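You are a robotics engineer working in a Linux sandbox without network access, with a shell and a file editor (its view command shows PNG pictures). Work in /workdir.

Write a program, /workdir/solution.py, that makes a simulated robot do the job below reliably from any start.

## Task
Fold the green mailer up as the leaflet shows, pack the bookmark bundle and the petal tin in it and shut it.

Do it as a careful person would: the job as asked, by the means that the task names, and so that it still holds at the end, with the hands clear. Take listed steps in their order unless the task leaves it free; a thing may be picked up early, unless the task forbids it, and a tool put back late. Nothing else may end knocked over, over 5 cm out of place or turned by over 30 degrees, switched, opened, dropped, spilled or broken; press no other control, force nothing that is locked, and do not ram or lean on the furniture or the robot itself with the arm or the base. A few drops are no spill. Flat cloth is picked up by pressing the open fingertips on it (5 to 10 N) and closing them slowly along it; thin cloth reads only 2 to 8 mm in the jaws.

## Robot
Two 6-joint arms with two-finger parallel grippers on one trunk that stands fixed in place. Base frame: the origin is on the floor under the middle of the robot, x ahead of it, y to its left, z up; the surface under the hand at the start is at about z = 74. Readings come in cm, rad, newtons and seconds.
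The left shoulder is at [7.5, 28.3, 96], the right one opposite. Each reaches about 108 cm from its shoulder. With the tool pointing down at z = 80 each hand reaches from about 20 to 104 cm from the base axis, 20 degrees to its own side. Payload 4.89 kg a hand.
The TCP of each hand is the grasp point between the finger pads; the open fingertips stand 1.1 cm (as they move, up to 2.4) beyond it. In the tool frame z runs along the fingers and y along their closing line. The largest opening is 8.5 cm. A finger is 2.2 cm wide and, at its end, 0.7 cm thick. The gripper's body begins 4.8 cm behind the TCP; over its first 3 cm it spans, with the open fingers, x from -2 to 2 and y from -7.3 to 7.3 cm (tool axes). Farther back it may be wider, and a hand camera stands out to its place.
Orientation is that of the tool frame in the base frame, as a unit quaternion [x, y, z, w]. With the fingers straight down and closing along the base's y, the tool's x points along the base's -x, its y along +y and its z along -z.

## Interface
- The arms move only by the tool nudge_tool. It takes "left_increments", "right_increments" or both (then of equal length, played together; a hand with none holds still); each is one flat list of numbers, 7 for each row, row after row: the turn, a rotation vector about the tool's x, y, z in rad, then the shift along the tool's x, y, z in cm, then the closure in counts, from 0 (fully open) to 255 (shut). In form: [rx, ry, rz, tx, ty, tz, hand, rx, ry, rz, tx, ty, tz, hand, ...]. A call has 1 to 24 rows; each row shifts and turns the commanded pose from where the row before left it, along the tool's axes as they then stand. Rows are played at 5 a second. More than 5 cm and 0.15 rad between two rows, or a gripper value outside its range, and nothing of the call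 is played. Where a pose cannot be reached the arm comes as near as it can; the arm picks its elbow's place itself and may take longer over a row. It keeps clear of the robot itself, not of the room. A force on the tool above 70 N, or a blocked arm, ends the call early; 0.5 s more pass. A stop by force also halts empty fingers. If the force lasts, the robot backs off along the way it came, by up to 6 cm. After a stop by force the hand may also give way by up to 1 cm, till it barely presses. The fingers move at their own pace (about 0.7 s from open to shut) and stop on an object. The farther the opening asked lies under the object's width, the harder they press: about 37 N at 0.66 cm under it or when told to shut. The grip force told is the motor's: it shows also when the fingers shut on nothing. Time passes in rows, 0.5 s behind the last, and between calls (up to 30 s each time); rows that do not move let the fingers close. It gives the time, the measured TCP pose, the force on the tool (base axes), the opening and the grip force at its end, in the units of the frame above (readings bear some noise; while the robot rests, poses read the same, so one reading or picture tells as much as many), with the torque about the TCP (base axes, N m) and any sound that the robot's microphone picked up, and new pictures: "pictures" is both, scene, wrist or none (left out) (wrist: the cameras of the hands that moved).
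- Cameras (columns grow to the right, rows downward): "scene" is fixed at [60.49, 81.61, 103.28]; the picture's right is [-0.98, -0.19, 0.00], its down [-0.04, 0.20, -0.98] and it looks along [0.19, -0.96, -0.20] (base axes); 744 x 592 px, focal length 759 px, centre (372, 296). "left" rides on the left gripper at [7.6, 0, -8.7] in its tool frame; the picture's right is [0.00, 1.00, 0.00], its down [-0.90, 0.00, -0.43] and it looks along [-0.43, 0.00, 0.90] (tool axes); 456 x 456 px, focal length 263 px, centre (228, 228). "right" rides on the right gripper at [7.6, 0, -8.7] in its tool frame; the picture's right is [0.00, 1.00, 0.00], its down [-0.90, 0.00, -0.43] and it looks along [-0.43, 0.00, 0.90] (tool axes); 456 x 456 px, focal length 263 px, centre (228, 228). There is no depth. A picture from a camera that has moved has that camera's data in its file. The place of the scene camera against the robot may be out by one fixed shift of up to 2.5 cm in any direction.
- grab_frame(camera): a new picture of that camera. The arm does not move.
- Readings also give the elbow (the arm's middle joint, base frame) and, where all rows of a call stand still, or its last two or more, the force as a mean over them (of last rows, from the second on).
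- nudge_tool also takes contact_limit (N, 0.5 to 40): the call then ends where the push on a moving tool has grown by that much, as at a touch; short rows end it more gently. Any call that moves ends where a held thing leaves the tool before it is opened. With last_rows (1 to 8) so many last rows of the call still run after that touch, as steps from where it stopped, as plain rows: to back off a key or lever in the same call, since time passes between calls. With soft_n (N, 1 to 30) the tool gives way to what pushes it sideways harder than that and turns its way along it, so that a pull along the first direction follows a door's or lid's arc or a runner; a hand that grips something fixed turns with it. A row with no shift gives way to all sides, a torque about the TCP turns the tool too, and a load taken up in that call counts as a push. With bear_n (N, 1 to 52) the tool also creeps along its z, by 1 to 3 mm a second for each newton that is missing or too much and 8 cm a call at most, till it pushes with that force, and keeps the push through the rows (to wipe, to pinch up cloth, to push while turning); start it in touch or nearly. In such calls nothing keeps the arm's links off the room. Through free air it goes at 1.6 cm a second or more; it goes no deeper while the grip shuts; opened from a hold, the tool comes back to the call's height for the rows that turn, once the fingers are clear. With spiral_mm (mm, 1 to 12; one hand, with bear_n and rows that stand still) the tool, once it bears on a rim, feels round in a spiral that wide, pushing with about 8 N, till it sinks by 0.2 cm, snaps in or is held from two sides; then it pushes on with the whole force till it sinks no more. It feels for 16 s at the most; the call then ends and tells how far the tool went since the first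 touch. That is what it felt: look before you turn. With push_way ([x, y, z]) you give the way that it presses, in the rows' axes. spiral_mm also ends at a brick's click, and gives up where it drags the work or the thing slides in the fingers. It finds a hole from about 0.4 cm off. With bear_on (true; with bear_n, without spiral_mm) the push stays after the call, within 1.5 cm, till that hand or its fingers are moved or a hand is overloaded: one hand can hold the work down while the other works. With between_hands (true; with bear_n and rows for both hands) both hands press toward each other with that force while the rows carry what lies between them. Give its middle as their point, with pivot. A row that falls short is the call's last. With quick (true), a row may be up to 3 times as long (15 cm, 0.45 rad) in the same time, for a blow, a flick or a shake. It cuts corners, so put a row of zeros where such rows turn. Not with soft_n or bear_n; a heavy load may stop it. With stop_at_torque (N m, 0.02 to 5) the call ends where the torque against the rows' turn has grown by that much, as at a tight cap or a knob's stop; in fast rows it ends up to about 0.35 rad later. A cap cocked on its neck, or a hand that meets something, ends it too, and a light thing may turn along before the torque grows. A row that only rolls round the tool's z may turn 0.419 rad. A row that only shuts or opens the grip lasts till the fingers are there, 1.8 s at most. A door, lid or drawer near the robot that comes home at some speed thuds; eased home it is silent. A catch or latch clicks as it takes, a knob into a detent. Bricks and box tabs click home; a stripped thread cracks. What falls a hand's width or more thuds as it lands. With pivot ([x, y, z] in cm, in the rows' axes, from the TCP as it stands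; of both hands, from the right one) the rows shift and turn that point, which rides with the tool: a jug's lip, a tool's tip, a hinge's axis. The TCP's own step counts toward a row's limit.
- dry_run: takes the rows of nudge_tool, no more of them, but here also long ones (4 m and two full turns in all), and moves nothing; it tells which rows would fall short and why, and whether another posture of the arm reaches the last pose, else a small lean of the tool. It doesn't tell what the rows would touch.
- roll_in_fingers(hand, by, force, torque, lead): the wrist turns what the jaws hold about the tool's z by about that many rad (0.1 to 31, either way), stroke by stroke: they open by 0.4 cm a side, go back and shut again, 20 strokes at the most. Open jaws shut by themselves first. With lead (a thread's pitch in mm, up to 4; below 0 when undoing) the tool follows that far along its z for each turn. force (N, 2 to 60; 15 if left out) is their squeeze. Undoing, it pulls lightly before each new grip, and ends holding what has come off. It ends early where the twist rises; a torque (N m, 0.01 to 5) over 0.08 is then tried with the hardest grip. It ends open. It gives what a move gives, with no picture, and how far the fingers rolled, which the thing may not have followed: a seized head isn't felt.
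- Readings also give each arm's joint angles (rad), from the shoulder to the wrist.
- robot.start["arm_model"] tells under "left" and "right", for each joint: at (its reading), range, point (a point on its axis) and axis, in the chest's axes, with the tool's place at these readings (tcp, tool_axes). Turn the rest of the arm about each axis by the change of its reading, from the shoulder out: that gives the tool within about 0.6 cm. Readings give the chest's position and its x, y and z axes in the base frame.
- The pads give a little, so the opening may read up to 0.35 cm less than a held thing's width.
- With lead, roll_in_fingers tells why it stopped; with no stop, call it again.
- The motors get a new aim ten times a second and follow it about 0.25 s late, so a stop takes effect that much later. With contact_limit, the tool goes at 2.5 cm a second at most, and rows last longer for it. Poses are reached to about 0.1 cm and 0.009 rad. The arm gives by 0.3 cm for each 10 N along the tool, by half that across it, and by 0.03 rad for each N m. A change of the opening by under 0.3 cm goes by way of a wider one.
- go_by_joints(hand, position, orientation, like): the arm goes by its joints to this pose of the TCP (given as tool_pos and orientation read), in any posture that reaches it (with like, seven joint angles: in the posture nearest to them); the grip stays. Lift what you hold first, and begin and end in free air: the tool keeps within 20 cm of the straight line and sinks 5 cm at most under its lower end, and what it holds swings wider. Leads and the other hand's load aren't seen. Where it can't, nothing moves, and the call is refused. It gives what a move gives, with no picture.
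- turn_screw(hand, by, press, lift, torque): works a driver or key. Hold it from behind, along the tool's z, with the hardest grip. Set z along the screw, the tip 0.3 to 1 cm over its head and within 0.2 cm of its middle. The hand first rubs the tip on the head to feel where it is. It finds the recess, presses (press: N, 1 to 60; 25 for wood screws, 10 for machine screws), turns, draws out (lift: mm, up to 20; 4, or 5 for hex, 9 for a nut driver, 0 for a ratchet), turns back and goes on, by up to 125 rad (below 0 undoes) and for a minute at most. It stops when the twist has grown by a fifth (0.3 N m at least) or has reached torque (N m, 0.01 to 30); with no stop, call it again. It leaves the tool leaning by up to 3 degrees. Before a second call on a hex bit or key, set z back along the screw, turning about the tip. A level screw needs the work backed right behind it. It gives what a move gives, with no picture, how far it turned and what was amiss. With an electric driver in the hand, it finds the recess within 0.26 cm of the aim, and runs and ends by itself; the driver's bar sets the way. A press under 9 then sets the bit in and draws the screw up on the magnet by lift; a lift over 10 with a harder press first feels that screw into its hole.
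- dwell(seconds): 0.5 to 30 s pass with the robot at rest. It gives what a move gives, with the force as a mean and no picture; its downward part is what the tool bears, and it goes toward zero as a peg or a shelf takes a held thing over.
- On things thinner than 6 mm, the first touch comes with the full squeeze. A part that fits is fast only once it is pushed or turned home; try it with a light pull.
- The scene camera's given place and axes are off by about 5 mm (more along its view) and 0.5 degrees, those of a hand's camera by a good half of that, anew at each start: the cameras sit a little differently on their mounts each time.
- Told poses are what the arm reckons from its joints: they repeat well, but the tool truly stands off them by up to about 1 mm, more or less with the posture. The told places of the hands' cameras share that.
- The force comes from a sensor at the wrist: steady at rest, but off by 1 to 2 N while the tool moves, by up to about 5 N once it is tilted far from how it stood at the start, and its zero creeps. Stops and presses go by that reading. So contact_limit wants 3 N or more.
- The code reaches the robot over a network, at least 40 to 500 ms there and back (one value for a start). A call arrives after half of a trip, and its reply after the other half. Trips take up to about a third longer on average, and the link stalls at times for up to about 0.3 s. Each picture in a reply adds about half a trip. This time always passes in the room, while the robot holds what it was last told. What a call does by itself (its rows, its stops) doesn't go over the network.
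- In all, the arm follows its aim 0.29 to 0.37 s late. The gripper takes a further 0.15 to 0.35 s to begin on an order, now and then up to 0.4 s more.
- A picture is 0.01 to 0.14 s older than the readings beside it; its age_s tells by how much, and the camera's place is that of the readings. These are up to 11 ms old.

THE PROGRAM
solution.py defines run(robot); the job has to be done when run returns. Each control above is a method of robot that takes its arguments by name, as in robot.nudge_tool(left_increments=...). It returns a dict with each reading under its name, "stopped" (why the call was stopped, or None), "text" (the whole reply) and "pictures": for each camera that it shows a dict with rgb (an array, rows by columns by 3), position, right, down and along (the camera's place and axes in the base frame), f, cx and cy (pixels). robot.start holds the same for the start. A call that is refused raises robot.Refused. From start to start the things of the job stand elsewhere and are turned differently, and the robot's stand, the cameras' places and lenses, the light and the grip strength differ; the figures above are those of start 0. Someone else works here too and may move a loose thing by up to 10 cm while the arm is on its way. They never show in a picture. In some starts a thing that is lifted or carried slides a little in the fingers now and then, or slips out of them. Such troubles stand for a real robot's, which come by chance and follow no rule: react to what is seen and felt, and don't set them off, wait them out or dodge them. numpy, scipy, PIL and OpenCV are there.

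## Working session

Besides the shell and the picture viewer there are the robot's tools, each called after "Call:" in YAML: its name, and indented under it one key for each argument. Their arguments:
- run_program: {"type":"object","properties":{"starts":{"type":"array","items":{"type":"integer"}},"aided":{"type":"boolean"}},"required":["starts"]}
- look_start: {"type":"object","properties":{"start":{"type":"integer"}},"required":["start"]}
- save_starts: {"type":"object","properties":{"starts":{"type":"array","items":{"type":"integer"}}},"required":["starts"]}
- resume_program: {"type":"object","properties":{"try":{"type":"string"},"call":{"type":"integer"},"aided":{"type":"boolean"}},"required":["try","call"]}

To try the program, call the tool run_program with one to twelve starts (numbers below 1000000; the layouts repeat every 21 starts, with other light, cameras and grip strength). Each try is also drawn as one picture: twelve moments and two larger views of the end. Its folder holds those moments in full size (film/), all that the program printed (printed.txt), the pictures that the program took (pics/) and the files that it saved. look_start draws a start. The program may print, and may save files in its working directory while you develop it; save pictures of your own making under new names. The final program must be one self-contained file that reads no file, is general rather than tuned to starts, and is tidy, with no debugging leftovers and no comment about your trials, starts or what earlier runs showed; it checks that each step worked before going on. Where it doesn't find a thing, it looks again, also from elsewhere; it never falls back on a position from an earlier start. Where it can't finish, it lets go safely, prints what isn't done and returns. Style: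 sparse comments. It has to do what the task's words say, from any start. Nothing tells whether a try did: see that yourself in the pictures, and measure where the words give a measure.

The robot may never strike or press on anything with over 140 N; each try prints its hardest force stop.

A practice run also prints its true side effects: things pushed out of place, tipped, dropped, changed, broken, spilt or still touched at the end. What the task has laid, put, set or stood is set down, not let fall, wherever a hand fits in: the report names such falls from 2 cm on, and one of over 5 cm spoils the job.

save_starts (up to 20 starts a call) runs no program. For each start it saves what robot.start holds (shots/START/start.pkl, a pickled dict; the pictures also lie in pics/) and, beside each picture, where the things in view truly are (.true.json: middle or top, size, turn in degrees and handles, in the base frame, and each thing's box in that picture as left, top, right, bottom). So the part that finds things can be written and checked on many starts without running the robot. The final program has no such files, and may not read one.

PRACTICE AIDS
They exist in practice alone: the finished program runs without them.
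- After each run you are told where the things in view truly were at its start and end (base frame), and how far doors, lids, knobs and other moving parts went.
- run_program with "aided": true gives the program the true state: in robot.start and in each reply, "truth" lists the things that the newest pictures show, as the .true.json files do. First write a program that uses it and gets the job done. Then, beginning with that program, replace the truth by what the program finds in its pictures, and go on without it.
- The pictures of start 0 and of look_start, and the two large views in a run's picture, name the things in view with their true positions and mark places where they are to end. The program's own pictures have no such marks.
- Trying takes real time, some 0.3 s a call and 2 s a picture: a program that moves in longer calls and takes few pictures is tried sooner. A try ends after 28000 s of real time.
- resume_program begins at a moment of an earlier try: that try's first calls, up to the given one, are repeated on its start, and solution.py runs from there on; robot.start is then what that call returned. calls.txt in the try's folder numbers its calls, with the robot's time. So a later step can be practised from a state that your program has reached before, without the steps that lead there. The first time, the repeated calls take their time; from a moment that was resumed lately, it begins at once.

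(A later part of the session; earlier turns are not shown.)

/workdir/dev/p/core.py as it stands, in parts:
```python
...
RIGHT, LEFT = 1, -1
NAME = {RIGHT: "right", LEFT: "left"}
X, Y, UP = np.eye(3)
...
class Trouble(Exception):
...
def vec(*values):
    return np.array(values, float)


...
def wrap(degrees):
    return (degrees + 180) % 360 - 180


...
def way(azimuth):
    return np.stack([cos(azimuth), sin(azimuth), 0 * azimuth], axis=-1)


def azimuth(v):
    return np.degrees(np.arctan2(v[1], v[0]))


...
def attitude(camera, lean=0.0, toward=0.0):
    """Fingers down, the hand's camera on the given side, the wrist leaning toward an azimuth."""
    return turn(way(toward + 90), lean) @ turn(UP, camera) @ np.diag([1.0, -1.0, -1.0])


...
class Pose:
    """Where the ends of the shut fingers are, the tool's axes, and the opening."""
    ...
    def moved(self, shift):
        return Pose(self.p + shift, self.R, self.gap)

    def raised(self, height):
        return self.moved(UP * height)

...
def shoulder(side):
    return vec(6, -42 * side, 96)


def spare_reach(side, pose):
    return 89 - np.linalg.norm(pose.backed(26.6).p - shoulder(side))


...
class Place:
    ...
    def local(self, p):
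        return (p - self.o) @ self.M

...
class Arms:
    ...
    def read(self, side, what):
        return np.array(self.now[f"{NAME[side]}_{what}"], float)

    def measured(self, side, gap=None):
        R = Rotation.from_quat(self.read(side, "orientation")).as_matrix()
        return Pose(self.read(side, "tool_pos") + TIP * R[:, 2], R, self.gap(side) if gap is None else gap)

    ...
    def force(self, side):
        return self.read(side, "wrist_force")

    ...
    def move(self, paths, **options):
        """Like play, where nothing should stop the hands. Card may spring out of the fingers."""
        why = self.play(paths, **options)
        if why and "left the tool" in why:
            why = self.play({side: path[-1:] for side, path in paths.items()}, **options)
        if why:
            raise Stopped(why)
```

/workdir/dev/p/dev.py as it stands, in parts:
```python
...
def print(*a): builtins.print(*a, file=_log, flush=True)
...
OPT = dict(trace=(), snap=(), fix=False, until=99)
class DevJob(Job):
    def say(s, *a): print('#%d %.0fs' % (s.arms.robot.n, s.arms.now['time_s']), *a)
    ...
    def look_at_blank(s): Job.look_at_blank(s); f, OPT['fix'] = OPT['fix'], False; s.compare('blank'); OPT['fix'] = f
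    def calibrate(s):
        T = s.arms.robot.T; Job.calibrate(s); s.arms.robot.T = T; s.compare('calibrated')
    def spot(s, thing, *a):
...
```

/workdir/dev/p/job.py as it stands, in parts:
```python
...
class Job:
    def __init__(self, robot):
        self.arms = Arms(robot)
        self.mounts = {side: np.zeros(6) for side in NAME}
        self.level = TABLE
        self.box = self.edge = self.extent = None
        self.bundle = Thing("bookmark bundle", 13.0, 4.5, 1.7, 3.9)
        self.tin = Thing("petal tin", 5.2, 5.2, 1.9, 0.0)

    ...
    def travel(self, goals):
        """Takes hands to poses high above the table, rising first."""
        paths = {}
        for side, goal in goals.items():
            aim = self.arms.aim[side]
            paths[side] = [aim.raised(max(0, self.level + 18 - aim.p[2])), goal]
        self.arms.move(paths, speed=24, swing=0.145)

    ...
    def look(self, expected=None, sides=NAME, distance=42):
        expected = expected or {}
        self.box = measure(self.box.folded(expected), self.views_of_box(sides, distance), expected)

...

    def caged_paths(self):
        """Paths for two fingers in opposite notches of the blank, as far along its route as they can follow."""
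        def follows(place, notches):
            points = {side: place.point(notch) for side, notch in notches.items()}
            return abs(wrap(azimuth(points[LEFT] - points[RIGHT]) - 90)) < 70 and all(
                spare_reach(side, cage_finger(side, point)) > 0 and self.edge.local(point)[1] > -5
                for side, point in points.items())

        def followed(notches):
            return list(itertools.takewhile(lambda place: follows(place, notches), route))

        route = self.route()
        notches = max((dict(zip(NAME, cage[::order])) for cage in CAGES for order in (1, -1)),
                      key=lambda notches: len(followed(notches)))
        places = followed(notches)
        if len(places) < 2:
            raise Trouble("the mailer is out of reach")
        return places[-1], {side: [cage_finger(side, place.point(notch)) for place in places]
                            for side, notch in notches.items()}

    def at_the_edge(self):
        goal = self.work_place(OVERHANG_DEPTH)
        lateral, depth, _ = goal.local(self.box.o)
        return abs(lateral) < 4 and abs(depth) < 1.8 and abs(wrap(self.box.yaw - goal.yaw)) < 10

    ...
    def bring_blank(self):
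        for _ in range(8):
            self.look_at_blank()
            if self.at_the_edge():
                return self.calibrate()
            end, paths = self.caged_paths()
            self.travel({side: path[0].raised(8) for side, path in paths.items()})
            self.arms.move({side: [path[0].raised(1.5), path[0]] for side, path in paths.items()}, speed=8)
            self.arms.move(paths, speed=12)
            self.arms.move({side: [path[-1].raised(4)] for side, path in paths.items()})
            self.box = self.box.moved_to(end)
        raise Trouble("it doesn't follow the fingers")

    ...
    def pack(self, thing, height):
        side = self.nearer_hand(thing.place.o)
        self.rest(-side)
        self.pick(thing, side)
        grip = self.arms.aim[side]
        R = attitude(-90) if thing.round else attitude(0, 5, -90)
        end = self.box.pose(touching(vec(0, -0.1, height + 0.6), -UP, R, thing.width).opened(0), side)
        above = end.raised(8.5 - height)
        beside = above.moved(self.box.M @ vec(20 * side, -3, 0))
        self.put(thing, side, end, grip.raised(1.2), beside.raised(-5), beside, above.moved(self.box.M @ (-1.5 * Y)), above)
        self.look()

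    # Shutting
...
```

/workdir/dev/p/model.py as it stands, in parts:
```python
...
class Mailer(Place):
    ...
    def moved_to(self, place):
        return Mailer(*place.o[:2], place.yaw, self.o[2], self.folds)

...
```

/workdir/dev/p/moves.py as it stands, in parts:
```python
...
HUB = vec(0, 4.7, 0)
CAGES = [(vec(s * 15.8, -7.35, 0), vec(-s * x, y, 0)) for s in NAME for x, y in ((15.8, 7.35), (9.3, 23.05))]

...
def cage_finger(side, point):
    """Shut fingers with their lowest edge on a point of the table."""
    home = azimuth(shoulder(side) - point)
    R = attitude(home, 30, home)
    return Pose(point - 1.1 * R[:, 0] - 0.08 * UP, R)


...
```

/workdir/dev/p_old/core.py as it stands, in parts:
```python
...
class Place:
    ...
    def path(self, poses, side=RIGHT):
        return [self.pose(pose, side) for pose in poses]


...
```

```bash
cd /workdir/dev; (python3 mock.py 0 3 0 1 2 3 5 6 7 8 9 10 > ../tmp/m1.txt &  python3 mock.py 0 3 11 12 13 14 15 16 17 18 19 20 > ../tmp/m2.txt; wait); cat ../tmp/m1.txt ../tmp/m2.txt | grep -v "bring_blank:7 l+r card 0\.[0-9]$" | tr '\n' ' ' | sed -E 's/ +/ /g; s/(time [0-9]+)/\1\n/g; s/bookmark //g; s/petal //g'
```

```text
 shift bundle [74.5 26.1] [82. 35.] shift tin [ 86.8 -25.2] [ 88. -28.] blank [79. 5.] -137 blank [65. -0.] -90 layout 0 calls 32 time 78
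 blank [86. 2.] 129 blank [72. 4.] 207 blank [65. -0.] -90 layout 1 calls 21 time 64
 shift bundle [100.7 21.5] [91. 34.] shift tin [ 75. -39.1] [ 75. -43.] blank [82. -6.] 145 blank [78. 4.] 208 blank [70. 0.] -90 layout 2 calls 37 time 94
 shift bundle [79.6 24.1] [82. 35.] blank [ 80. -22.] 22 blank [65. -0.] -90 layout 3 calls 25 time 72
 shift bundle [74. 38.2] [79. 41.] shift tin [ 73.2 -31.2] [ 78. -33.] blank [70. 6.] -74 blank [65. -0.] -90 layout 5 calls 32 time 76
 shift bundle [84.9 19. ] [88. 33.] blank [ 87. -10.] 126 blank [72. 4.] 210 blank [65. -0.] -90 layout 6 calls 30 time 81
 shift bundle [ 95.6 -26.6] [ 55. -71.] blank [ 68. -41.] -98 blank [ 81. -11.] -134 call 22 travel:6<calibrate:6<bring_blank:4 l IK 59.6 wrist -6.8 call 23 travel:6<calibrate:6<bring_blank:4 l IK 76.2 call 24 travel:6<calibrate:6<bring_blank:4 l IK 79.1 call 25 travel:6<rest:1<calibrate:8<bring_blank:4 l IK 78.9 sing 0.15 q6 175 layout 7 calls 25 time 74
 shift bundle [81.2 25.7] [86. 34.] shift tin [ 67.9 -37.8] [ 68. -43.] blank [ 74. -10.] -124 blank [65. -0.] -90 layout 8 calls 32 time 78
 shift bundle [69.4 30.4] [82. 36.] shift tin [ 76.3 -25.9] [ 80. -32.] blank [77. 7.] -64 blank [65. -0.] -90 layout 9 calls 32 time 77
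 shift bundle [81.8 32.6] [86. 37.] blank [78. 1.] -43 blank [70. 0.] -90 layout 10 calls 24 time 64
 shift bundle [93.3 24.7] [88. 33.] blank [77. 3.] -117 blank [65. -0.] -90 layout 11 calls 24 time 63
 shift bundle [81.2 28.7] [86. 36.] blank [84. -5.] 123 blank [77. 4.] 206 blank [70. 0.] -90 layout 12 calls 29 time 79
 shift bundle [73.3 18.9] [82. 35.] blank [ 76. -12.] -50 blank [65. -0.] -90 layout 13 calls 24 time 64
 shift tin [ 76.7 -24.2] [ 80. -32.] blank [76. 1.] -127 blank [65. -0.] -90 layout 14 calls 24 time 62
 shift bundle [91.4 16.8] [88. 33.] blank [ 75. -10.] -105 blank [65. -0.] -90 layout 15 calls 24 time 63
 shift bundle [90.5 26.9] [90. 35.] blank [80. -8.] 151 blank [78. 4.] 206 blank [70. 0.] -90 layout 16 calls 29 time 78
 blank [74. 2.] -102 blank [65. -0.] -90 layout 17 calls 16 time 47
 shift bundle [79.6 31.5] [82. 35.] shift tin [ 81. -24.] [ 84. -30.] blank [73. 1.] -110 blank [65. -0.] -90 layout 18 calls 32 time 76
 shift bundle [85.8 28.4] [88. 33.] shift tin [ 72.7 -30.4] [ 78. -33.] blank [76. -3.] -74 blank [65. -0.] -90 layout 19 calls 32 time 77
 shift bundle [82.7 24.1] [88. 33.] blank [77. -7.] -49 blank [65. -0.] -90 layout 20 calls 24 time 65
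 
```

```bash
cd /workdir/dev; python3 - <<'E'
s=open('p/job.py').read()
s=s.replace('''above.moved(self.box.M @ (-1.5 * Y)), above)
        self.look()''','''above.moved(self.box.M @ (-1.5 * Y)), above)
        self.arms.move({side: [self.arms.aim[side].moved(self.box.M @ vec(4 * side, -8, 6))]})
        self.look()''')
open('p/job.py','w').write(s)
E
./mk "fix=True, trace=('square_walls','roll_side','latch')"
```

```text
(no output)
```

Call:
run_program:
  starts: [22,34]
  aided: true

```text
start 22: the program ran to its end; ended at 137 s after 61 calls; force stops 0; side effects: none; picture: runs/037_start22/film.png
truly, at the start (base frame, cm): green mailer middle [86.4, 2.2, 74.1], turned 129.0 degrees; bookmark bundle middle [86.8, 32.1, 74.8], turned -32.0 degrees; green mailer inside top [86.1, 1.9, 74.3], turned 129.0 degrees; petal tin middle [93.2, -31.1, 74.9], turned 129.0 degrees; green mailer tuck flap middle [67.1, -13.6, 74.1], turned to -0.0 degrees (shut 90.0, open 0.0); green mailer right inner wall middle [74.6, 16.6, 74.1], turned to 0.0 degrees (shut 90.0, open 0.0); green mailer lid middle [73.3, -8.6, 74.1], turned to -0.0 degrees (shut 90.0, open 0.0); green mailer right wall top middle [76.6, 14.2, 74.1], turned to 0.0 degrees (shut 90.0, open 0.0); green mailer left lid wing middle [79.7, -16.6, 74.1], turned to 0.0 degrees (shut 90.0, open 0.0); green mailer right lid wing middle [66.7, -0.6, 74.1], turned to 0.0 degrees (shut 90.0, open 0.0); green mailer right outer wall middle [78.6, 11.7, 74.1], turned to -0.0 degrees (shut 90.0, open 0.0); green mailer right back ear middle [72.6, 5.7, 74.1], turned to 0.0 degrees (shut 90.0, open 0.0); green mailer right front ear middle [85.6, 16.4, 74.1], turned to -0.0 degrees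 (shut 90.0, open 0.0); green mailer back wall middle [79.8, -3.3, 74.1], turned to -0.0 degrees (shut 90.0, open 0.0); green mailer left back ear middle [87.1, -12.0, 74.1], turned to 0.0 degrees (shut 90.0, open 0.0)
truly, at the end (base frame, cm): green mailer middle [67.5, -0.3, 74.2], turned -87.0 degrees; bookmark bundle middle [86.8, 32.1, 74.8], turned -32.0 degrees; green mailer inside top [67.9, -0.3, 74.3], turned -87.0 degrees; petal tin middle [96.7, -33.2, 74.9], turned 109.0 degrees; green mailer right front ear middle [59.7, -12.2, 74.2], turned to -0.0 degrees (shut 90.0, open 0.0); green mailer left back ear middle [75.2, 11.6, 74.2], turned to 0.4 degrees (shut 90.0, open 0.0); green mailer left wall top middle [66.6, 15.2, 74.2], turned to 0.3 degrees (shut 90.0, open 0.0); green mailer left inner wall middle [66.4, 18.3, 74.2], turned to 0.2 degrees (shut 90.0, open 0.0); green mailer left outer wall middle [66.8, 11.9, 74.2], turned to -0.0 degrees (shut 90.0, open 0.0); green mailer right wall top middle [68.3, -15.8, 74.2], turned to -0.1 degrees (shut 90.0, open 0.0); green mailer right outer wall middle [68.1, -12.5, 74.2], turned to 0.0 degrees (shut 90.0, open 0.0); green mailer right inner wall middle [68.5, -18.9, 74.2], turned to 0.2 degrees (shut 90.0, open 0.0); green mailer left lid wing middle [83.9, 11.0, 74.2], turned to 0.4 degrees (shut 90.0, open 0.0); green mailer left front ear middle [58.4, 10.7, 74.2], turned to 0.1 degrees (shut 90.0, open 0.0); green mailer front wall middle [58.9, -0.8, 74.2], turned to 0.1 degrees (shut 90.0, open 0.0); green mailer back wall middle [76.0, 0.2, 74.2], turned to 0.0 degrees (shut 90.0, open 0.0)
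truly, parts that move: green mailer tuck flap turns from 90 (shut) to 0 (open) degrees: -0 at the start, -0 to 0.2 on the way, 0.2 at the end; green mailer right inner wall turns from 90 (shut) to 0 (open) degrees: 0 at the start, -0.6 to 0.2 on the way, 0.2 at the end; green mailer lid turns from 90 (shut) to 0 (open) degrees: -0 at the start, -0.1 to 0.2 on the way, 0.1 at the end; green mailer right wall top turns from 90 (shut) to 0 (open) degrees: 0 at the start, -0.5 to 0 on the way, -0.1 at the end; green mailer left lid wing turns from 90 (shut) to 0 (open) degrees: 0 at the start, 0 to 0.4 on the way, 0.4 at the end; green mailer right lid wing turns from 90 (shut) to 0 (open) degrees: 0 at the start, -0.2 to 0.1 on the way, -0.1 at the end; green mailer right outer wall turns from 90 (shut) to 0 (open) degrees: -0 at the start, -1.2 to 0.6 on the way, 0 at the end; green mailer right back ear turns from 90 (shut) to 0 (open) degrees: 0 at the start, -0.1 to 0.1 on the way, 0.1 at the end

start 34: the program ran to its end; ended at 543 s after 224 calls; force stops 0; side effects: none; picture: runs/037_start34/film.png
truly, at the start (base frame, cm): green mailer middle [76.0, -11.6, 74.1], turned -50.0 degrees; bookmark bundle middle [73.3, 18.9, 74.8], turned 1.0 degrees; green mailer inside top [76.3, -11.3, 74.3], turned -50.0 degrees; petal tin middle [72.4, -46.0, 74.9], turned -90.0 degrees; green mailer left inner wall middle [64.1, 2.7, 74.1], turned to 0.0 degrees (shut 90.0, open 0.0); green mailer left wall top middle [66.1, 0.3, 74.1], turned to 0.0 degrees (shut 90.0, open 0.0); green mailer left outer wall middle [68.2, -2.2, 74.1], turned to -0.0 degrees (shut 90.0, open 0.0); green mailer left back ear middle [75.1, 2.6, 74.1], turned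 to 0.0 degrees (shut 90.0, open 0.0); green mailer left front ear middle [62.2, -8.2, 74.1], turned to -0.0 degrees (shut 90.0, open 0.0); green mailer left lid wing middle [82.5, 7.2, 74.1], turned to 0.0 degrees (shut 90.0, open 0.0); green mailer front wall middle [69.5, -17.0, 74.1], turned to 0.0 degrees (shut 90.0, open 0.0); green mailer right front ear middle [76.9, -25.8, 74.1], turned to -0.0 degrees (shut 90.0, open 0.0); green mailer back wall middle [82.6, -6.1, 74.1], turned to -0.0 degrees (shut 90.0, open 0.0); green mailer lid middle [89.0, -0.7, 74.1], turned to -0.0 degrees (shut 90.0, open 0.0); green mailer right outer wall middle [83.9, -21.0, 74.1], turned to -0.0 degrees (shut 90.0, open 0.0); green mailer right wall top middle [85.9, -23.5, 74.1], turned to 0.0 degrees (shut 90.0, open 0.0)
truly, at the end (base frame, cm): green mailer middle [69.3, 0.1, 74.1], turned -92.0 degrees; green mailer right wall top middle [69.0, -8.9, 80.0], turned to 80.4 degrees (shut 90.0, open 0.0); green mailer left wall top middle [69.6, 9.1, 80.0], turned to 81.2 degrees (shut 90.0, open 0.0); green mailer right lid wing middle [69.2, -8.2, 77.9], turned to 88.8 degrees (shut 90.0, open 0.0); green mailer left lid wing middle [69.8, 8.3, 77.9], turned to 88.8 degrees (shut 90.0, open 0.0); green mailer lid middle [69.6, 0.1, 80.0], turned to 90.1 degrees (shut 90.0, open 0.0); green mailer left front ear middle [66.3, 9.2, 77.1], turned to 89.5 degrees (shut 90.0, open 0.0); green mailer right front ear middle [65.7, -8.8, 77.1], turned to 89.5 degrees (shut 90.0, open 0.0); green mailer right inner wall middle [69.1, -8.6, 77.2], turned to 98.8 degrees (shut 90.0, open 0.0); green mailer left inner wall middle [69.6, 8.7, 77.2], turned to 98.0 degrees (shut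 90.0, open 0.0); green mailer right outer wall middle [69.0, -9.3, 77.1], turned to 89.6 degrees (shut 90.0, open 0.0); green mailer left outer wall middle [69.7, 9.4, 77.1], turned to 89.6 degrees (shut 90.0, open 0.0); green mailer tuck flap middle [64.0, 0.2, 77.6], turned to 88.6 degrees (shut 90.0, open 0.0); green mailer front wall middle [63.5, 0.3, 77.0], turned to 85.6 degrees (shut 90.0, open 0.0); green mailer back wall middle [75.0, -0.1, 77.1], turned to 88.9 degrees (shut 90.0, open 0.0)
truly, parts that move: green mailer left inner wall turns from 90 (shut) to 0 (open) degrees: 0 at the start, 0 to 108.5 on the way, 98 at the end; green mailer left wall top turns from 90 (shut) to 0 (open) degrees: 0 at the start, 0 to 93 on the way, 81.2 at the end; green mailer left outer wall turns from 90 (shut) to 0 (open) degrees: -0 at the start, -0 to 90.3 on the way, 89.6 at the end; green mailer left back ear turns from 90 (shut) to 0 (open) degrees: 0 at the start, -3.7 to 164.1 on the way, 89.5 at the end; green mailer left front ear turns from 90 (shut) to 0 (open) degrees: -0 at the start, -3.2 to 166.3 on the way, 89.5 at the end; green mailer left lid wing turns from 90 (shut) to 0 (open) degrees: 0 at the start, 0 to 169.7 on the way, 88.8 at the end; green mailer front wall turns from 90 (shut) to 0 (open) degrees: 0 at the start, -0.8 to 136.2 on the way, 85.6 at the end; green mailer right front ear turns from 90 (shut) to 0 (open) degrees: -0 at the start, -3.2 to 161.6 on the way, 89.5 at the end
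```

```bash
cd /workdir; for d in runs/037*; do echo == $d; dev/last 230 $(basename $d); done
```

```text
== runs/037_start22
#3 3s DONE 0 find the mailer and the cpu 2
#3 3s DONE 1 make room for folding cpu 3
#6 9s blank M 86.4 2.2 0.0 129 t0 | | err 0.38 0.23 0.1 
#13 27s blank M 71.3 -1.1 0.1 -176 t0 | | err 0.41 -0.23 0.3 
#21 46s blank M 84.1 -4.5 0.1 -172 t0 | | err 0.45 -0.23 0.2 
#29 68s blank M 79.4 2.3 0.1 -151 t0 | | err 0.29 -0.40 -0.4 
#36 84s blank M 76.0 2.3 0.1 -138 t0 | | err 0.16 -0.52 0.0 
#43 100s blank M 74.2 2.2 0.1 -132 t0 | | err 0.11 -0.45 0.2 
#50 115s blank M 67.5 -0.3 0.1 -87 t0 | | err -0.24 -0.41 0.1 
#57 128s blank M 67.5 -0.3 0.1 -87 t0 | | err -0.26 -0.42 0.1 
#61 137s TROUBLE Trouble("it doesn't follow the fingers") bring_blank:871 < run:1215
== runs/037_start34
#3 2s DONE 0 find the mailer and the cpu 3
#6 10s spot bookmark bundle [73.46 19.26 74] 1 ('err', array([0.16, 0.36]), 1.0)
#12 23s DONE 1 make room for folding cpu 4
#15 26s blank M 76.0 -11.6 0.0 -50 t0 | | err -0.24 0.45 -0.1 
#22 40s blank M 66.9 -4.7 0.1 -74 t0 | | err -0.16 0.28 0.8 
#29 52s blank M 66.1 -0.6 0.1 -84 t0 | | err 0.05 -0.17 -0.2 
#44 82s calibrated M 66.1 -0.6 0.1 -84 t0 | | err -0.02 0.02 -0.2 
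#44 82s DONE 2 bring the mailer to the cpu 7
#55 105s look raise_front M 66.2 -0.6 0.1 -84 t0 | F=73 | err -0.07 -0.07 0.2 
#55 105s DONE 3 raise the front wall cpu 7
#64 129s look tow M 68.0 0.1 0.1 150 t0 | F=70 | err 0.15 -0.11 -0.1 
#77 162s look raise_back M 68.1 0.1 0.0 150 t0 | F=57 B=65 | err 0.19 -0.11 -0.1 F+11
#86 186s look tow M 68.4 0.2 0.0 -90 t0 | F=57 | err -0.09 -0.01 -0.5 
#86 186s DONE 4 raise the back wall cpu 9
#100 229s look turn_ears_of M 68.6 0.2 0.0 -90 t0 | F=73 Lfe=86 Lbe=85 | err -0.06 -0.03 -0.3 
#114 272s look turn_ears_of M 68.6 0.2 0.0 -91 t0 | F=74 Rfe=84 Rbe=84 Lfe=86 Lbe=85 | err -0.17 -0.05 0.1 F+3
#114 272s DONE 5 turn the ears in cpu 10
#116 279s square_walls 3 r F[0 -1 0] l* F[0 2 1] g5.05 
#117 282s square_walls 3 r F[0 0 0] l* F[-2 4 1] g0.33 
#119 289s square_walls 4 r* F[-2 -1 -2] g8.53 l* F[0 1 12] g0.28 
#120 292s square_walls 6 r* F[0 2 -3] g8.53 l F[2 -1 11] g0.33 
#121 294s square_walls 9 r* F[-1 3 4] g8.53 l F[-2 1 12] g0.28 
#122 295s square_walls 9 r* F[-1 2 11] g8.55 l F[-3 2 10] g0.28 
#123 297s square_walls 12 r F[-3 1 10] g8.53 l* F[0 1 0] g3.00 
#124 301s square_walls 13 r F[-3 1 11] g8.53 l* F[-1 1 -1] g2.60 
#125 303s square_walls 14 r F[-3 3 10] g8.53 l* F[-2 -2 14] g2.65 
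#126 306s square_walls 15 r F[-4 3 9] g8.53 l* F[0 -1 15] g0.35 
#127 308s square_walls 16 r* F[-1 0 -2] g8.53 l F[1 0 15] g0.35 
#129 316s square_walls 17 r* F[0 0 0] g4.92 l F[1 0 15] g0.33 
#130 320s square_walls 17 r* F[0 1 0] g0.33 l F[1 0 13] g0.33 
#131 321s square_walls 18 r* F[-1 2 0] g0.33 l F[2 3 14] g0.33 
#132 324s square_walls 19 r* F[0 1 0] g3.48 l F[0 0 15] g0.33 
#134 326s look square_walls M 68.7 0.1 0.1 -91 t0 | F=87 B=87 Rfe=84 Lfe=88 Lbe=88 | err -0.06 -0.06 0.0 Lbe+4
#135 329s roll_side 3 r* F[-1 0 -1] l F[0 0 14] g0.33 
#136 331s roll_side 4 r* F[-1 1 -1] l* F[-1 2 -1] g0.33 
#137 332s roll_side 5 r* F[-1 0 -1] l F[-1 2 -2] g0.33 
#138 334s roll_side 6 r F[0 1 -2] l* F[-2 0 12] g0.33 
#139 337s roll_side 7 r* F[1 0 -1] l F[-1 -2 13] g0.28 
#141 345s roll_side 8 r* F[-7 0 7] g2.20 l F[2 3 11] g0.33 
#142 347s roll_side 10 r* F[-7 0 8] g2.15 l F[1 3 10] g0.33 
#143 348s roll_side 10 r* F[5 -1 4] g0.95 l F[0 3 11] g0.33 
#145 353s roll_side 3 r F[2 0 6] g0.95 l* F[-2 3 1] 
#146 355s roll_side 4 r* F[1 -1 12] g0.93 l* F[-1 3 1] 
#147 356s roll_side 5 r F[0 0 11] g0.93 l* F[-2 4 1] 
#148 358s roll_side 6 r* F[2 -4 21] g0.93 l F[-2 3 0] 
#149 362s roll_side 7 r F[2 -2 19] g0.93 l* F[-3 4 1] 
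 #150 NOTE heard: click, click
#151 370s roll_side 8 r F[0 -1 19] g0.95 l* F[5 -2 7] g1.68 
#152 371s roll_side 10 r F[1 -1 18] g0.95 l* F[-2 -1 7] g0.93 
#153 374s latch 2 r F[1 -2 19] g0.95 l* F[0 0 -1] g2.05 
#154 378s latch 3 r F[1 -1 19] g0.95 l* F[0 0 0] 
 #155 NOTE heard: click, click
#155 379s latch 3 r F[0 0 18] g0.95 l* F[-1 -3 18] 
#156 381s latch 4 r F[1 -1 19] g0.95 l* F[0 1 0] 
#157 383s latch 2 r* F[1 1 1] g1.95 l F[-1 1 0] 
#158 387s latch 3 r* F[-1 0 0] l F[-1 0 0] 
#159 388s latch 3 r* F[0 -2 10] l F[0 1 0] 
#160 390s latch 4 r* F[0 1 0] l F[0 1 0] 
#163 392s look roll_sides M 69.2 0.2 0.0 -91 t0 | Rfe=90 Ro=90 Rt=80 Ri=99 Lfe=90 Lo=90 Lt=81 Li=98 | err 0.07 0.35 0.6 Ro+4 Rt+10 Ri-9 Lt+9 Li-8
#163 392s FIXED
#163 392s DONE 6 roll the side walls over cpu 11
#166 398s spot bookmark bundle [80.68 35.93 74] 1 ('err', array([-0.02, 0.13]), 1.0)
#177 420s look pack M 68.8 0.2 0.0 -91 t0 | Rfe=90 Ro=90 Rt=80 Ri=99 Lfe=90 Lo=90 Lt=81 Li=98 | err 0.01 0.85 0.1 Ro+3
#177 420s FIXED
#177 420s DONE 7 pack the bookmark bundle cpu 12
#180 427s spot petal tin [72.25 -46 74] 0 ('err', array([-0.15, 0]), -90.0)
#190 447s look pack M 68.8 0.2 0.0 -91 t0 | Rfe=90 Ro=90 Rt=80 Ri=99 Lfe=90 Lo=90 Lt=81 Li=98 | err 0.02 0.90 0.0 Ro+3
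#190 447s FIXED
#190 447s DONE 8 pack the petal tin cpu 12
#212 514s look fold_wings M 69.1 0.1 0.0 -91 t0 | T=40 Rfe=90 Rw=86 Ro=90 Rt=80 Ri=99 Lfe=90 Lw=88 Lo=90 Lt=81 Li=98 | err 0.04 0.10 -0.2 Ro+3
#212 514s DONE 9 fold the lid's wings cpu 13
#224 543s look shut_lid M 69.3 0.1 0.0 -92 t0 | L=90 Rfe=90 Rbe=90 Rw=89 Ro=90 Rt=80 Ri=99 Lfe=90 Lw=89 Lo=90 Lt=81 Li=98 | err 0.08 -0.01 0.1 Ro+4
#224 543s DONE 10 shut the lid cpu 13
```

View /workdir/runs/037_start34/film.png

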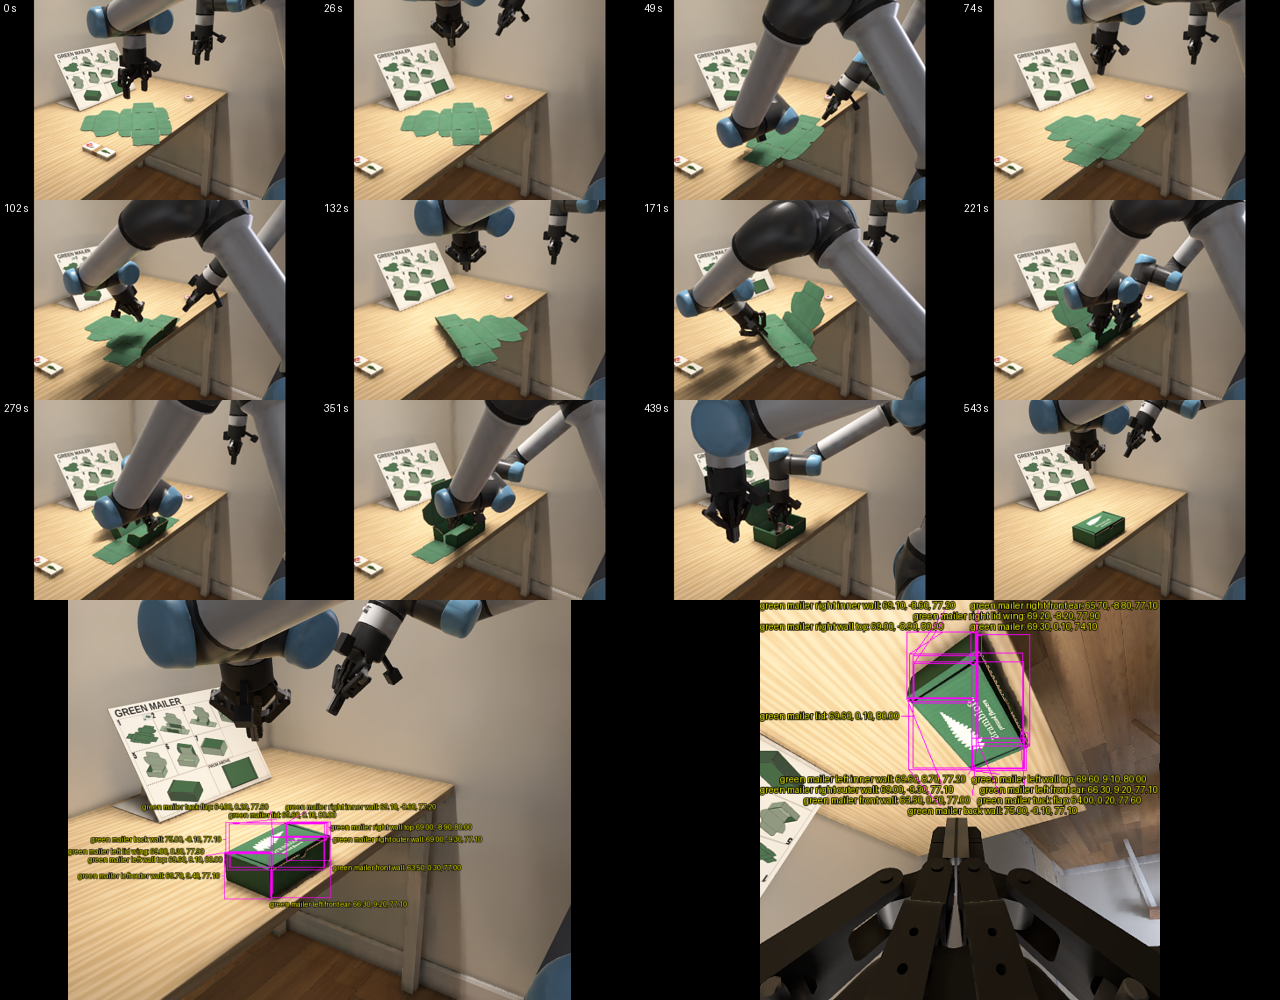

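View /workdir/runs/037_start22/film.png

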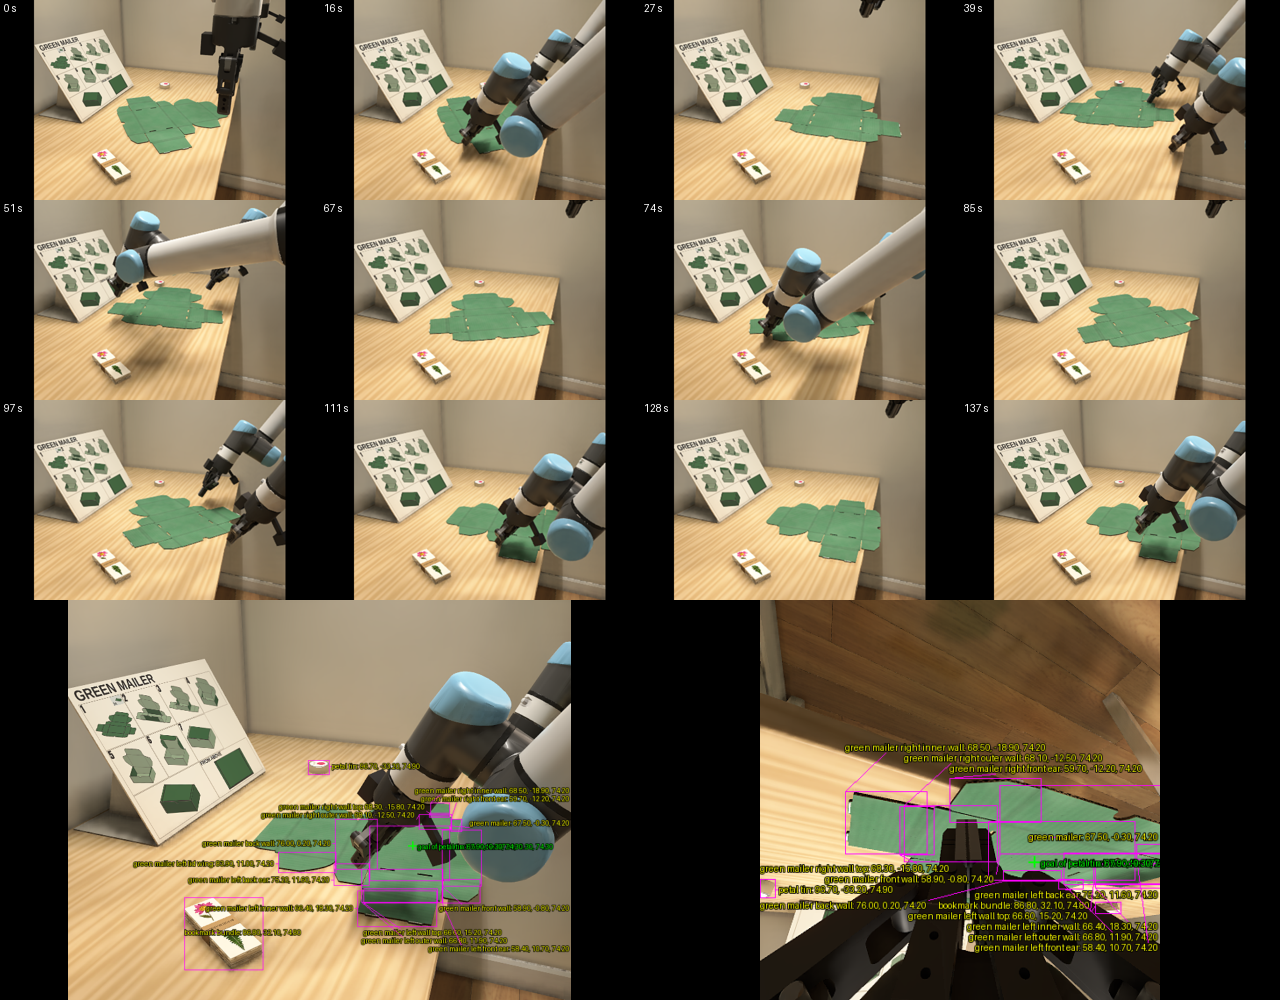

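```bash
cd /workdir; ls runs/037_start22/pics | tr '\n' ' '; head -c 1500 runs/037_start22/calls.txt
```

```text
000_left.json 000_left.png 000_right.json 000_right.png 000_scene.json 000_scene.png 002_right.json 002_right.png 003_left.json 003_left.png 006_right.json 006_right.png 007_left.json 007_left.png 015_right.json 015_right.png 017_left.json 017_left.png 027_right.json 027_right.png 028_left.json 028_left.png 038_right.json 038_right.png 039_left.json 039_left.png 047_right.json 047_right.png 048_left.json 048_left.png 057_right.json 057_right.png 058_left.json 058_left.png 066_right.json 066_right.png 067_left.json 067_left.png 075_right.json 075_right.png 076_left.json 076_left.png 1 2.7 s nudge_tool
2 3.0 s grab_frame
3 3.4 s grab_frame
4 9.4 s nudge_tool
5 9.7 s grab_frame
6 10.1 s grab_frame
7 14.4 s nudge_tool
8 16.5 s nudge_tool
9 22.0 s nudge_tool
10 23.4 s nudge_tool
11 26.8 s nudge_tool
12 27.1 s grab_frame
13 27.5 s grab_frame
14 31.6 s nudge_tool
15 33.7 s nudge_tool
16 39.4 s nudge_tool
17 41.2 s nudge_tool
18 42.6 s nudge_tool
19 45.5 s nudge_tool
20 45.8 s grab_frame
21 46.2 s grab_frame
22 51.4 s nudge_tool
23 53.7 s nudge_tool
24 59.5 s nudge_tool
25 62.5 s nudge_tool
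26 63.9 s nudge_tool
27 67.5 s nudge_tool
28 67.8 s grab_frame
29 68.2 s grab_frame
30 72.3 s nudge_tool
31 74.5 s nudge_tool
32 80.1 s nudge_tool
33 81.5 s nudge_tool
34 84.3 s nudge_tool
35 84.6 s grab_frame
36 85.1 s grab_frame
37 89.1 s nudge_tool
38 91.2 s nudge_tool
39 96.0 s nudge_tool
40 97.3 s nudge_tool
41 100.0 s nudge_tool
42 100.3 s grab_frame
43 100.8 s grab_frame
44 104.7 s nudge_tool
45 106.8 s nudge_tool
46 111.2 s nudge_tool
47 112.5 s nudge_tool
48 115.3 s nudge_tool
49 115.6 s grab_frame
50 116.0 s grab_frame
51 119.8 s nudge_tool
52 121.9 s nudge_tool
53 123.6 s nudge_tool
54 124.9 s nudge_tool
55 127.7 s nudge_tool
56 127.9 s grab_frame
57 128.4 s grab_frame
58 132.0 s nudge_tool
59 134.3 s nudge_tool
60 135.9 s nudge_tool
61 137.2 s nudge_tool
```

```bash
cd /workdir/dev; cat > ../tmp/x.py <<'E'


def run(robot):
    job = DevJob(Spy(robot)); a = job.arms
    for name, cam, lean in (('x30', 0, 30), ('y30', 90, 30), ('0', 0, 0), ('x15', 0, 15)):
        P = {}
        for s in NAME:
            pt = vec(70, -36 * s, 74); home = azimuth(shoulder(s) - pt); R = attitude(home + cam * s, lean, home)
            P[s] = Pose(pt, R)
        a.move({s: [P[s].raised(4), P[s].raised(1.2)] for s in NAME})
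        out = []
        for h in (0.8, 0.5, 0.2, -0.1):
            a.move({s: [P[s].raised(h - .3 * (lean == 0))] * 3 for s in NAME})
            out.append('%.1f:' % h + '/'.join('%.2f(%.0f)' % (a.measured(s).p[2] - 74, a.force(s)[2]) for s in NAME))
        print(name, *out)
        a.move({s: [P[s].raised(4)] for s in NAME})
E
EXTRA=tmp/x.py ./mk ""
```

```text
(no output)
```

Call:
run_program:
  starts: [22]

```text
start 22: the program ran to its end; ended at 42 s after 24 calls; force stops 0; side effects: none; picture: runs/038_start22/film.png
truly, at the start (base frame, cm): green mailer middle [86.4, 2.2, 74.1], turned 129.0 degrees; bookmark bundle middle [86.8, 32.1, 74.8], turned -32.0 degrees; green mailer inside top [86.1, 1.9, 74.3], turned 129.0 degrees; petal tin middle [93.2, -31.1, 74.9], turned 129.0 degrees; green mailer tuck flap middle [67.1, -13.6, 74.1], turned to -0.0 degrees (shut 90.0, open 0.0); green mailer right inner wall middle [74.6, 16.6, 74.1], turned to 0.0 degrees (shut 90.0, open 0.0); green mailer lid middle [73.3, -8.6, 74.1], turned to -0.0 degrees (shut 90.0, open 0.0); green mailer right wall top middle [76.6, 14.2, 74.1], turned to 0.0 degrees (shut 90.0, open 0.0); green mailer left lid wing middle [79.7, -16.6, 74.1], turned to 0.0 degrees (shut 90.0, open 0.0); green mailer right lid wing middle [66.7, -0.6, 74.1], turned to 0.0 degrees (shut 90.0, open 0.0); green mailer right outer wall middle [78.6, 11.7, 74.1], turned to -0.0 degrees (shut 90.0, open 0.0); green mailer right back ear middle [72.6, 5.7, 74.1], turned to 0.0 degrees (shut 90.0, open 0.0); green mailer right front ear middle [85.6, 16.4, 74.1], turned to -0.0 degrees (shut 90.0, open 0.0); green mailer back wall middle [79.8, -3.3, 74.1], turned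 to -0.0 degrees (shut 90.0, open 0.0); green mailer left back ear middle [87.1, -12.0, 74.1], turned to 0.0 degrees (shut 90.0, open 0.0)
truly, at the end (base frame, cm): green mailer middle [86.4, 2.2, 74.1], turned 129.0 degrees; bookmark bundle middle [86.8, 32.1, 74.8], turned -32.0 degrees; green mailer inside top [86.1, 1.9, 74.3], turned 129.0 degrees; petal tin middle [93.2, -31.1, 74.9], turned 129.0 degrees; green mailer right inner wall middle [74.6, 16.6, 74.1], turned to 0.0 degrees (shut 90.0, open 0.0); green mailer left lid wing middle [79.7, -16.6, 74.1], turned to 0.0 degrees (shut 90.0, open 0.0); green mailer tuck flap middle [67.1, -13.6, 74.1], turned to -0.0 degrees (shut 90.0, open 0.0); green mailer right wall top middle [76.6, 14.2, 74.1], turned to 0.0 degrees (shut 90.0, open 0.0); green mailer right front ear middle [85.6, 16.4, 74.1], turned to -0.0 degrees (shut 90.0, open 0.0); green mailer right outer wall middle [78.6, 11.7, 74.1], turned to -0.0 degrees (shut 90.0, open 0.0); green mailer lid middle [73.3, -8.6, 74.1], turned to -0.0 degrees (shut 90.0, open 0.0); green mailer left back ear middle [87.1, -12.0, 74.1], turned to 0.0 degrees (shut 90.0, open 0.0); green mailer right back ear middle [72.6, 5.7, 74.1], turned to 0.0 degrees (shut 90.0, open 0.0); green mailer back wall middle [79.8, -3.3, 74.1], turned to -0.0 degrees (shut 90.0, open 0.0); green mailer right lid wing middle [66.7, -0.6, 74.1], turned to 0.0 degrees (shut 90.0, open 0.0); green mailer front wall middle [93.0, 7.6, 74.1], turned to 0.0 degrees (shut 90.0, open 0.0)
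truly, parts that move: green mailer tuck flap turns from 90 (shut) to 0 (open) degrees: -0 at the start, -0 to -0 on the way, -0 at the end; green mailer right inner wall turns from 90 (shut) to 0 (open) degrees: 0 at the start, 0 to 0 on the way, 0 at the end; green mailer lid turns from 90 (shut) to 0 (open) degrees: -0 at the start, -0 to -0 on the way, -0 at the end; green mailer right wall top turns from 90 (shut) to 0 (open) degrees: 0 at the start, 0 to 0 on the way, 0 at the end; green mailer left lid wing turns from 90 (shut) to 0 (open) degrees: 0 at the start, 0 to 0 on the way, 0 at the end; green mailer right lid wing turns from 90 (shut) to 0 (open) degrees: 0 at the start, 0 to 0 on the way, 0 at the end; green mailer right outer wall turns from 90 (shut) to 0 (open) degrees: -0 at the start, -0 to -0 on the way, -0 at the end; green mailer right back ear turns from 90 (shut) to 0 (open) degrees: 0 at the start, 0 to 0 on the way, 0 at the end
```

```bash
cd /workdir; dev/last
```

```text
x30 0.8:0.76(2)/0.80(1) 0.5:0.55(4)/0.53(2) 0.2:0.55(11)/0.54(7) -0.1:0.55(17)/0.53(14)
y30 0.8:0.78(3)/0.83(1) 0.5:0.47(1)/0.51(1) 0.2:0.21(2)/0.22(1) -0.1:0.21(8)/0.19(7)
0 0.8:0.52(0)/0.54(0) 0.5:0.22(0)/0.24(1) 0.2:0.00(2)/-0.02(1) -0.1:-0.01(9)/-0.02(7)
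x15 0.8:0.80(0)/0.83(1) 0.5:0.51(1)/0.52(0) 0.2:0.29(2)/0.26(2) -0.1:0.29(9)/0.26(7)
```

```bash
cd /workdir/dev; python3 - <<'E'
s=open('p/moves.py').read()
s=s.replace("CAGES = [(vec(s * 15.8, -7.35, 0), vec(-s * x, y, 0)) for s in NAME for x, y in ((15.8, 7.35), (9.3, 23.05))]",
"CAGES = [(vec(s * 14.95, -6.52, 0), vec(-s * x, y, 0)) for s in NAME for x, y in ((14.95, 6.52), (9.0, 22.25))]")
s=s.replace('''    """Shut fingers with their lowest edge on a point of the table."""''','''    """Shut fingers that lean toward their shoulder and stand on a point of the table."""''')
s=s.replace("return Pose(point - 1.1 * R[:, 0] - 0.08 * UP, R)","return Pose(point + 0.17 * way(home) - 1.1 * R[:, 0] - 0.08 * UP, R)")
open('p/moves.py','w').write(s)
s=open('p/job.py').read()
a=s.index('    def caged_paths'); b=s.index('    def at_the_edge')
s=s[:a]+'''    def best_cage(self):
        """Two opposite notches of the blank, and the part of its route that fingers in them can follow."""
        def follows(place, notches):
            points = {side: place.point(notch) for side, notch in notches.items()}
            return abs(wrap(azimuth(points[LEFT] - points[RIGHT]) - 90)) < 70 and all(
                spare_reach(side, cage_finger(side, point)) > 1 and self.edge.local(point)[1] > -3
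                for side, point in points.items())

        route = self.route()
        cages = [dict(zip(NAME, cage[::order])) for cage in CAGES for order in (1, -1)]
        options = [(notches, list(itertools.takewhile(lambda place: follows(place, notches), route))) for notches in cages]
        return max(options, key=lambda option: len(option[1]))

    def slide_blank(self):
        def fingers(places, clear=0.0, height=0.0):
            return {side: [cage_finger(side, place.point(notch + clear * np.sign(notch))).raised(height) for place in places]
                    for side, notch in notches.items()}

        notches, places = self.best_cage()
        if len(places) < 2:
            raise Trouble("the mailer is out of reach")
        self.travel({side: path[0] for side, path in fingers(places, 1.2, 8).items()})
        self.arms.move(fingers(places[:1], 1.2), speed=8)
        self.arms.move(fingers(places), speed=10)
        self.arms.move(fingers(places[-1:], 1.2, 4), speed=10)
        self.box = self.box.moved_to(places[-1])

'''+s[b:]
a=s.index("            end, paths = self.caged_paths()"); b=s.index('        raise Trouble("it doesn\'t follow')
s=s[:a]+"            self.slide_blank()\n"+s[b:]
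open('p/job.py','w').write(s)
s=open('p/dev.py').read()
s=s.replace("    def calibrate(s):\n","    def slide_blank(s):\n        n, p = s.best_cage(); s.say('cage', n[RIGHT][:2], n[LEFT][:2], 'to', p and p[-1].o[:2], p and round(p[-1].yaw)); Job.slide_blank(s)\n    def calibrate(s):\n        if OPT.get('nocal'): return\n")
open('p/dev.py','w').write(s)
E
./mk "until=3, nocal=True"
```

```text
(no output)
```

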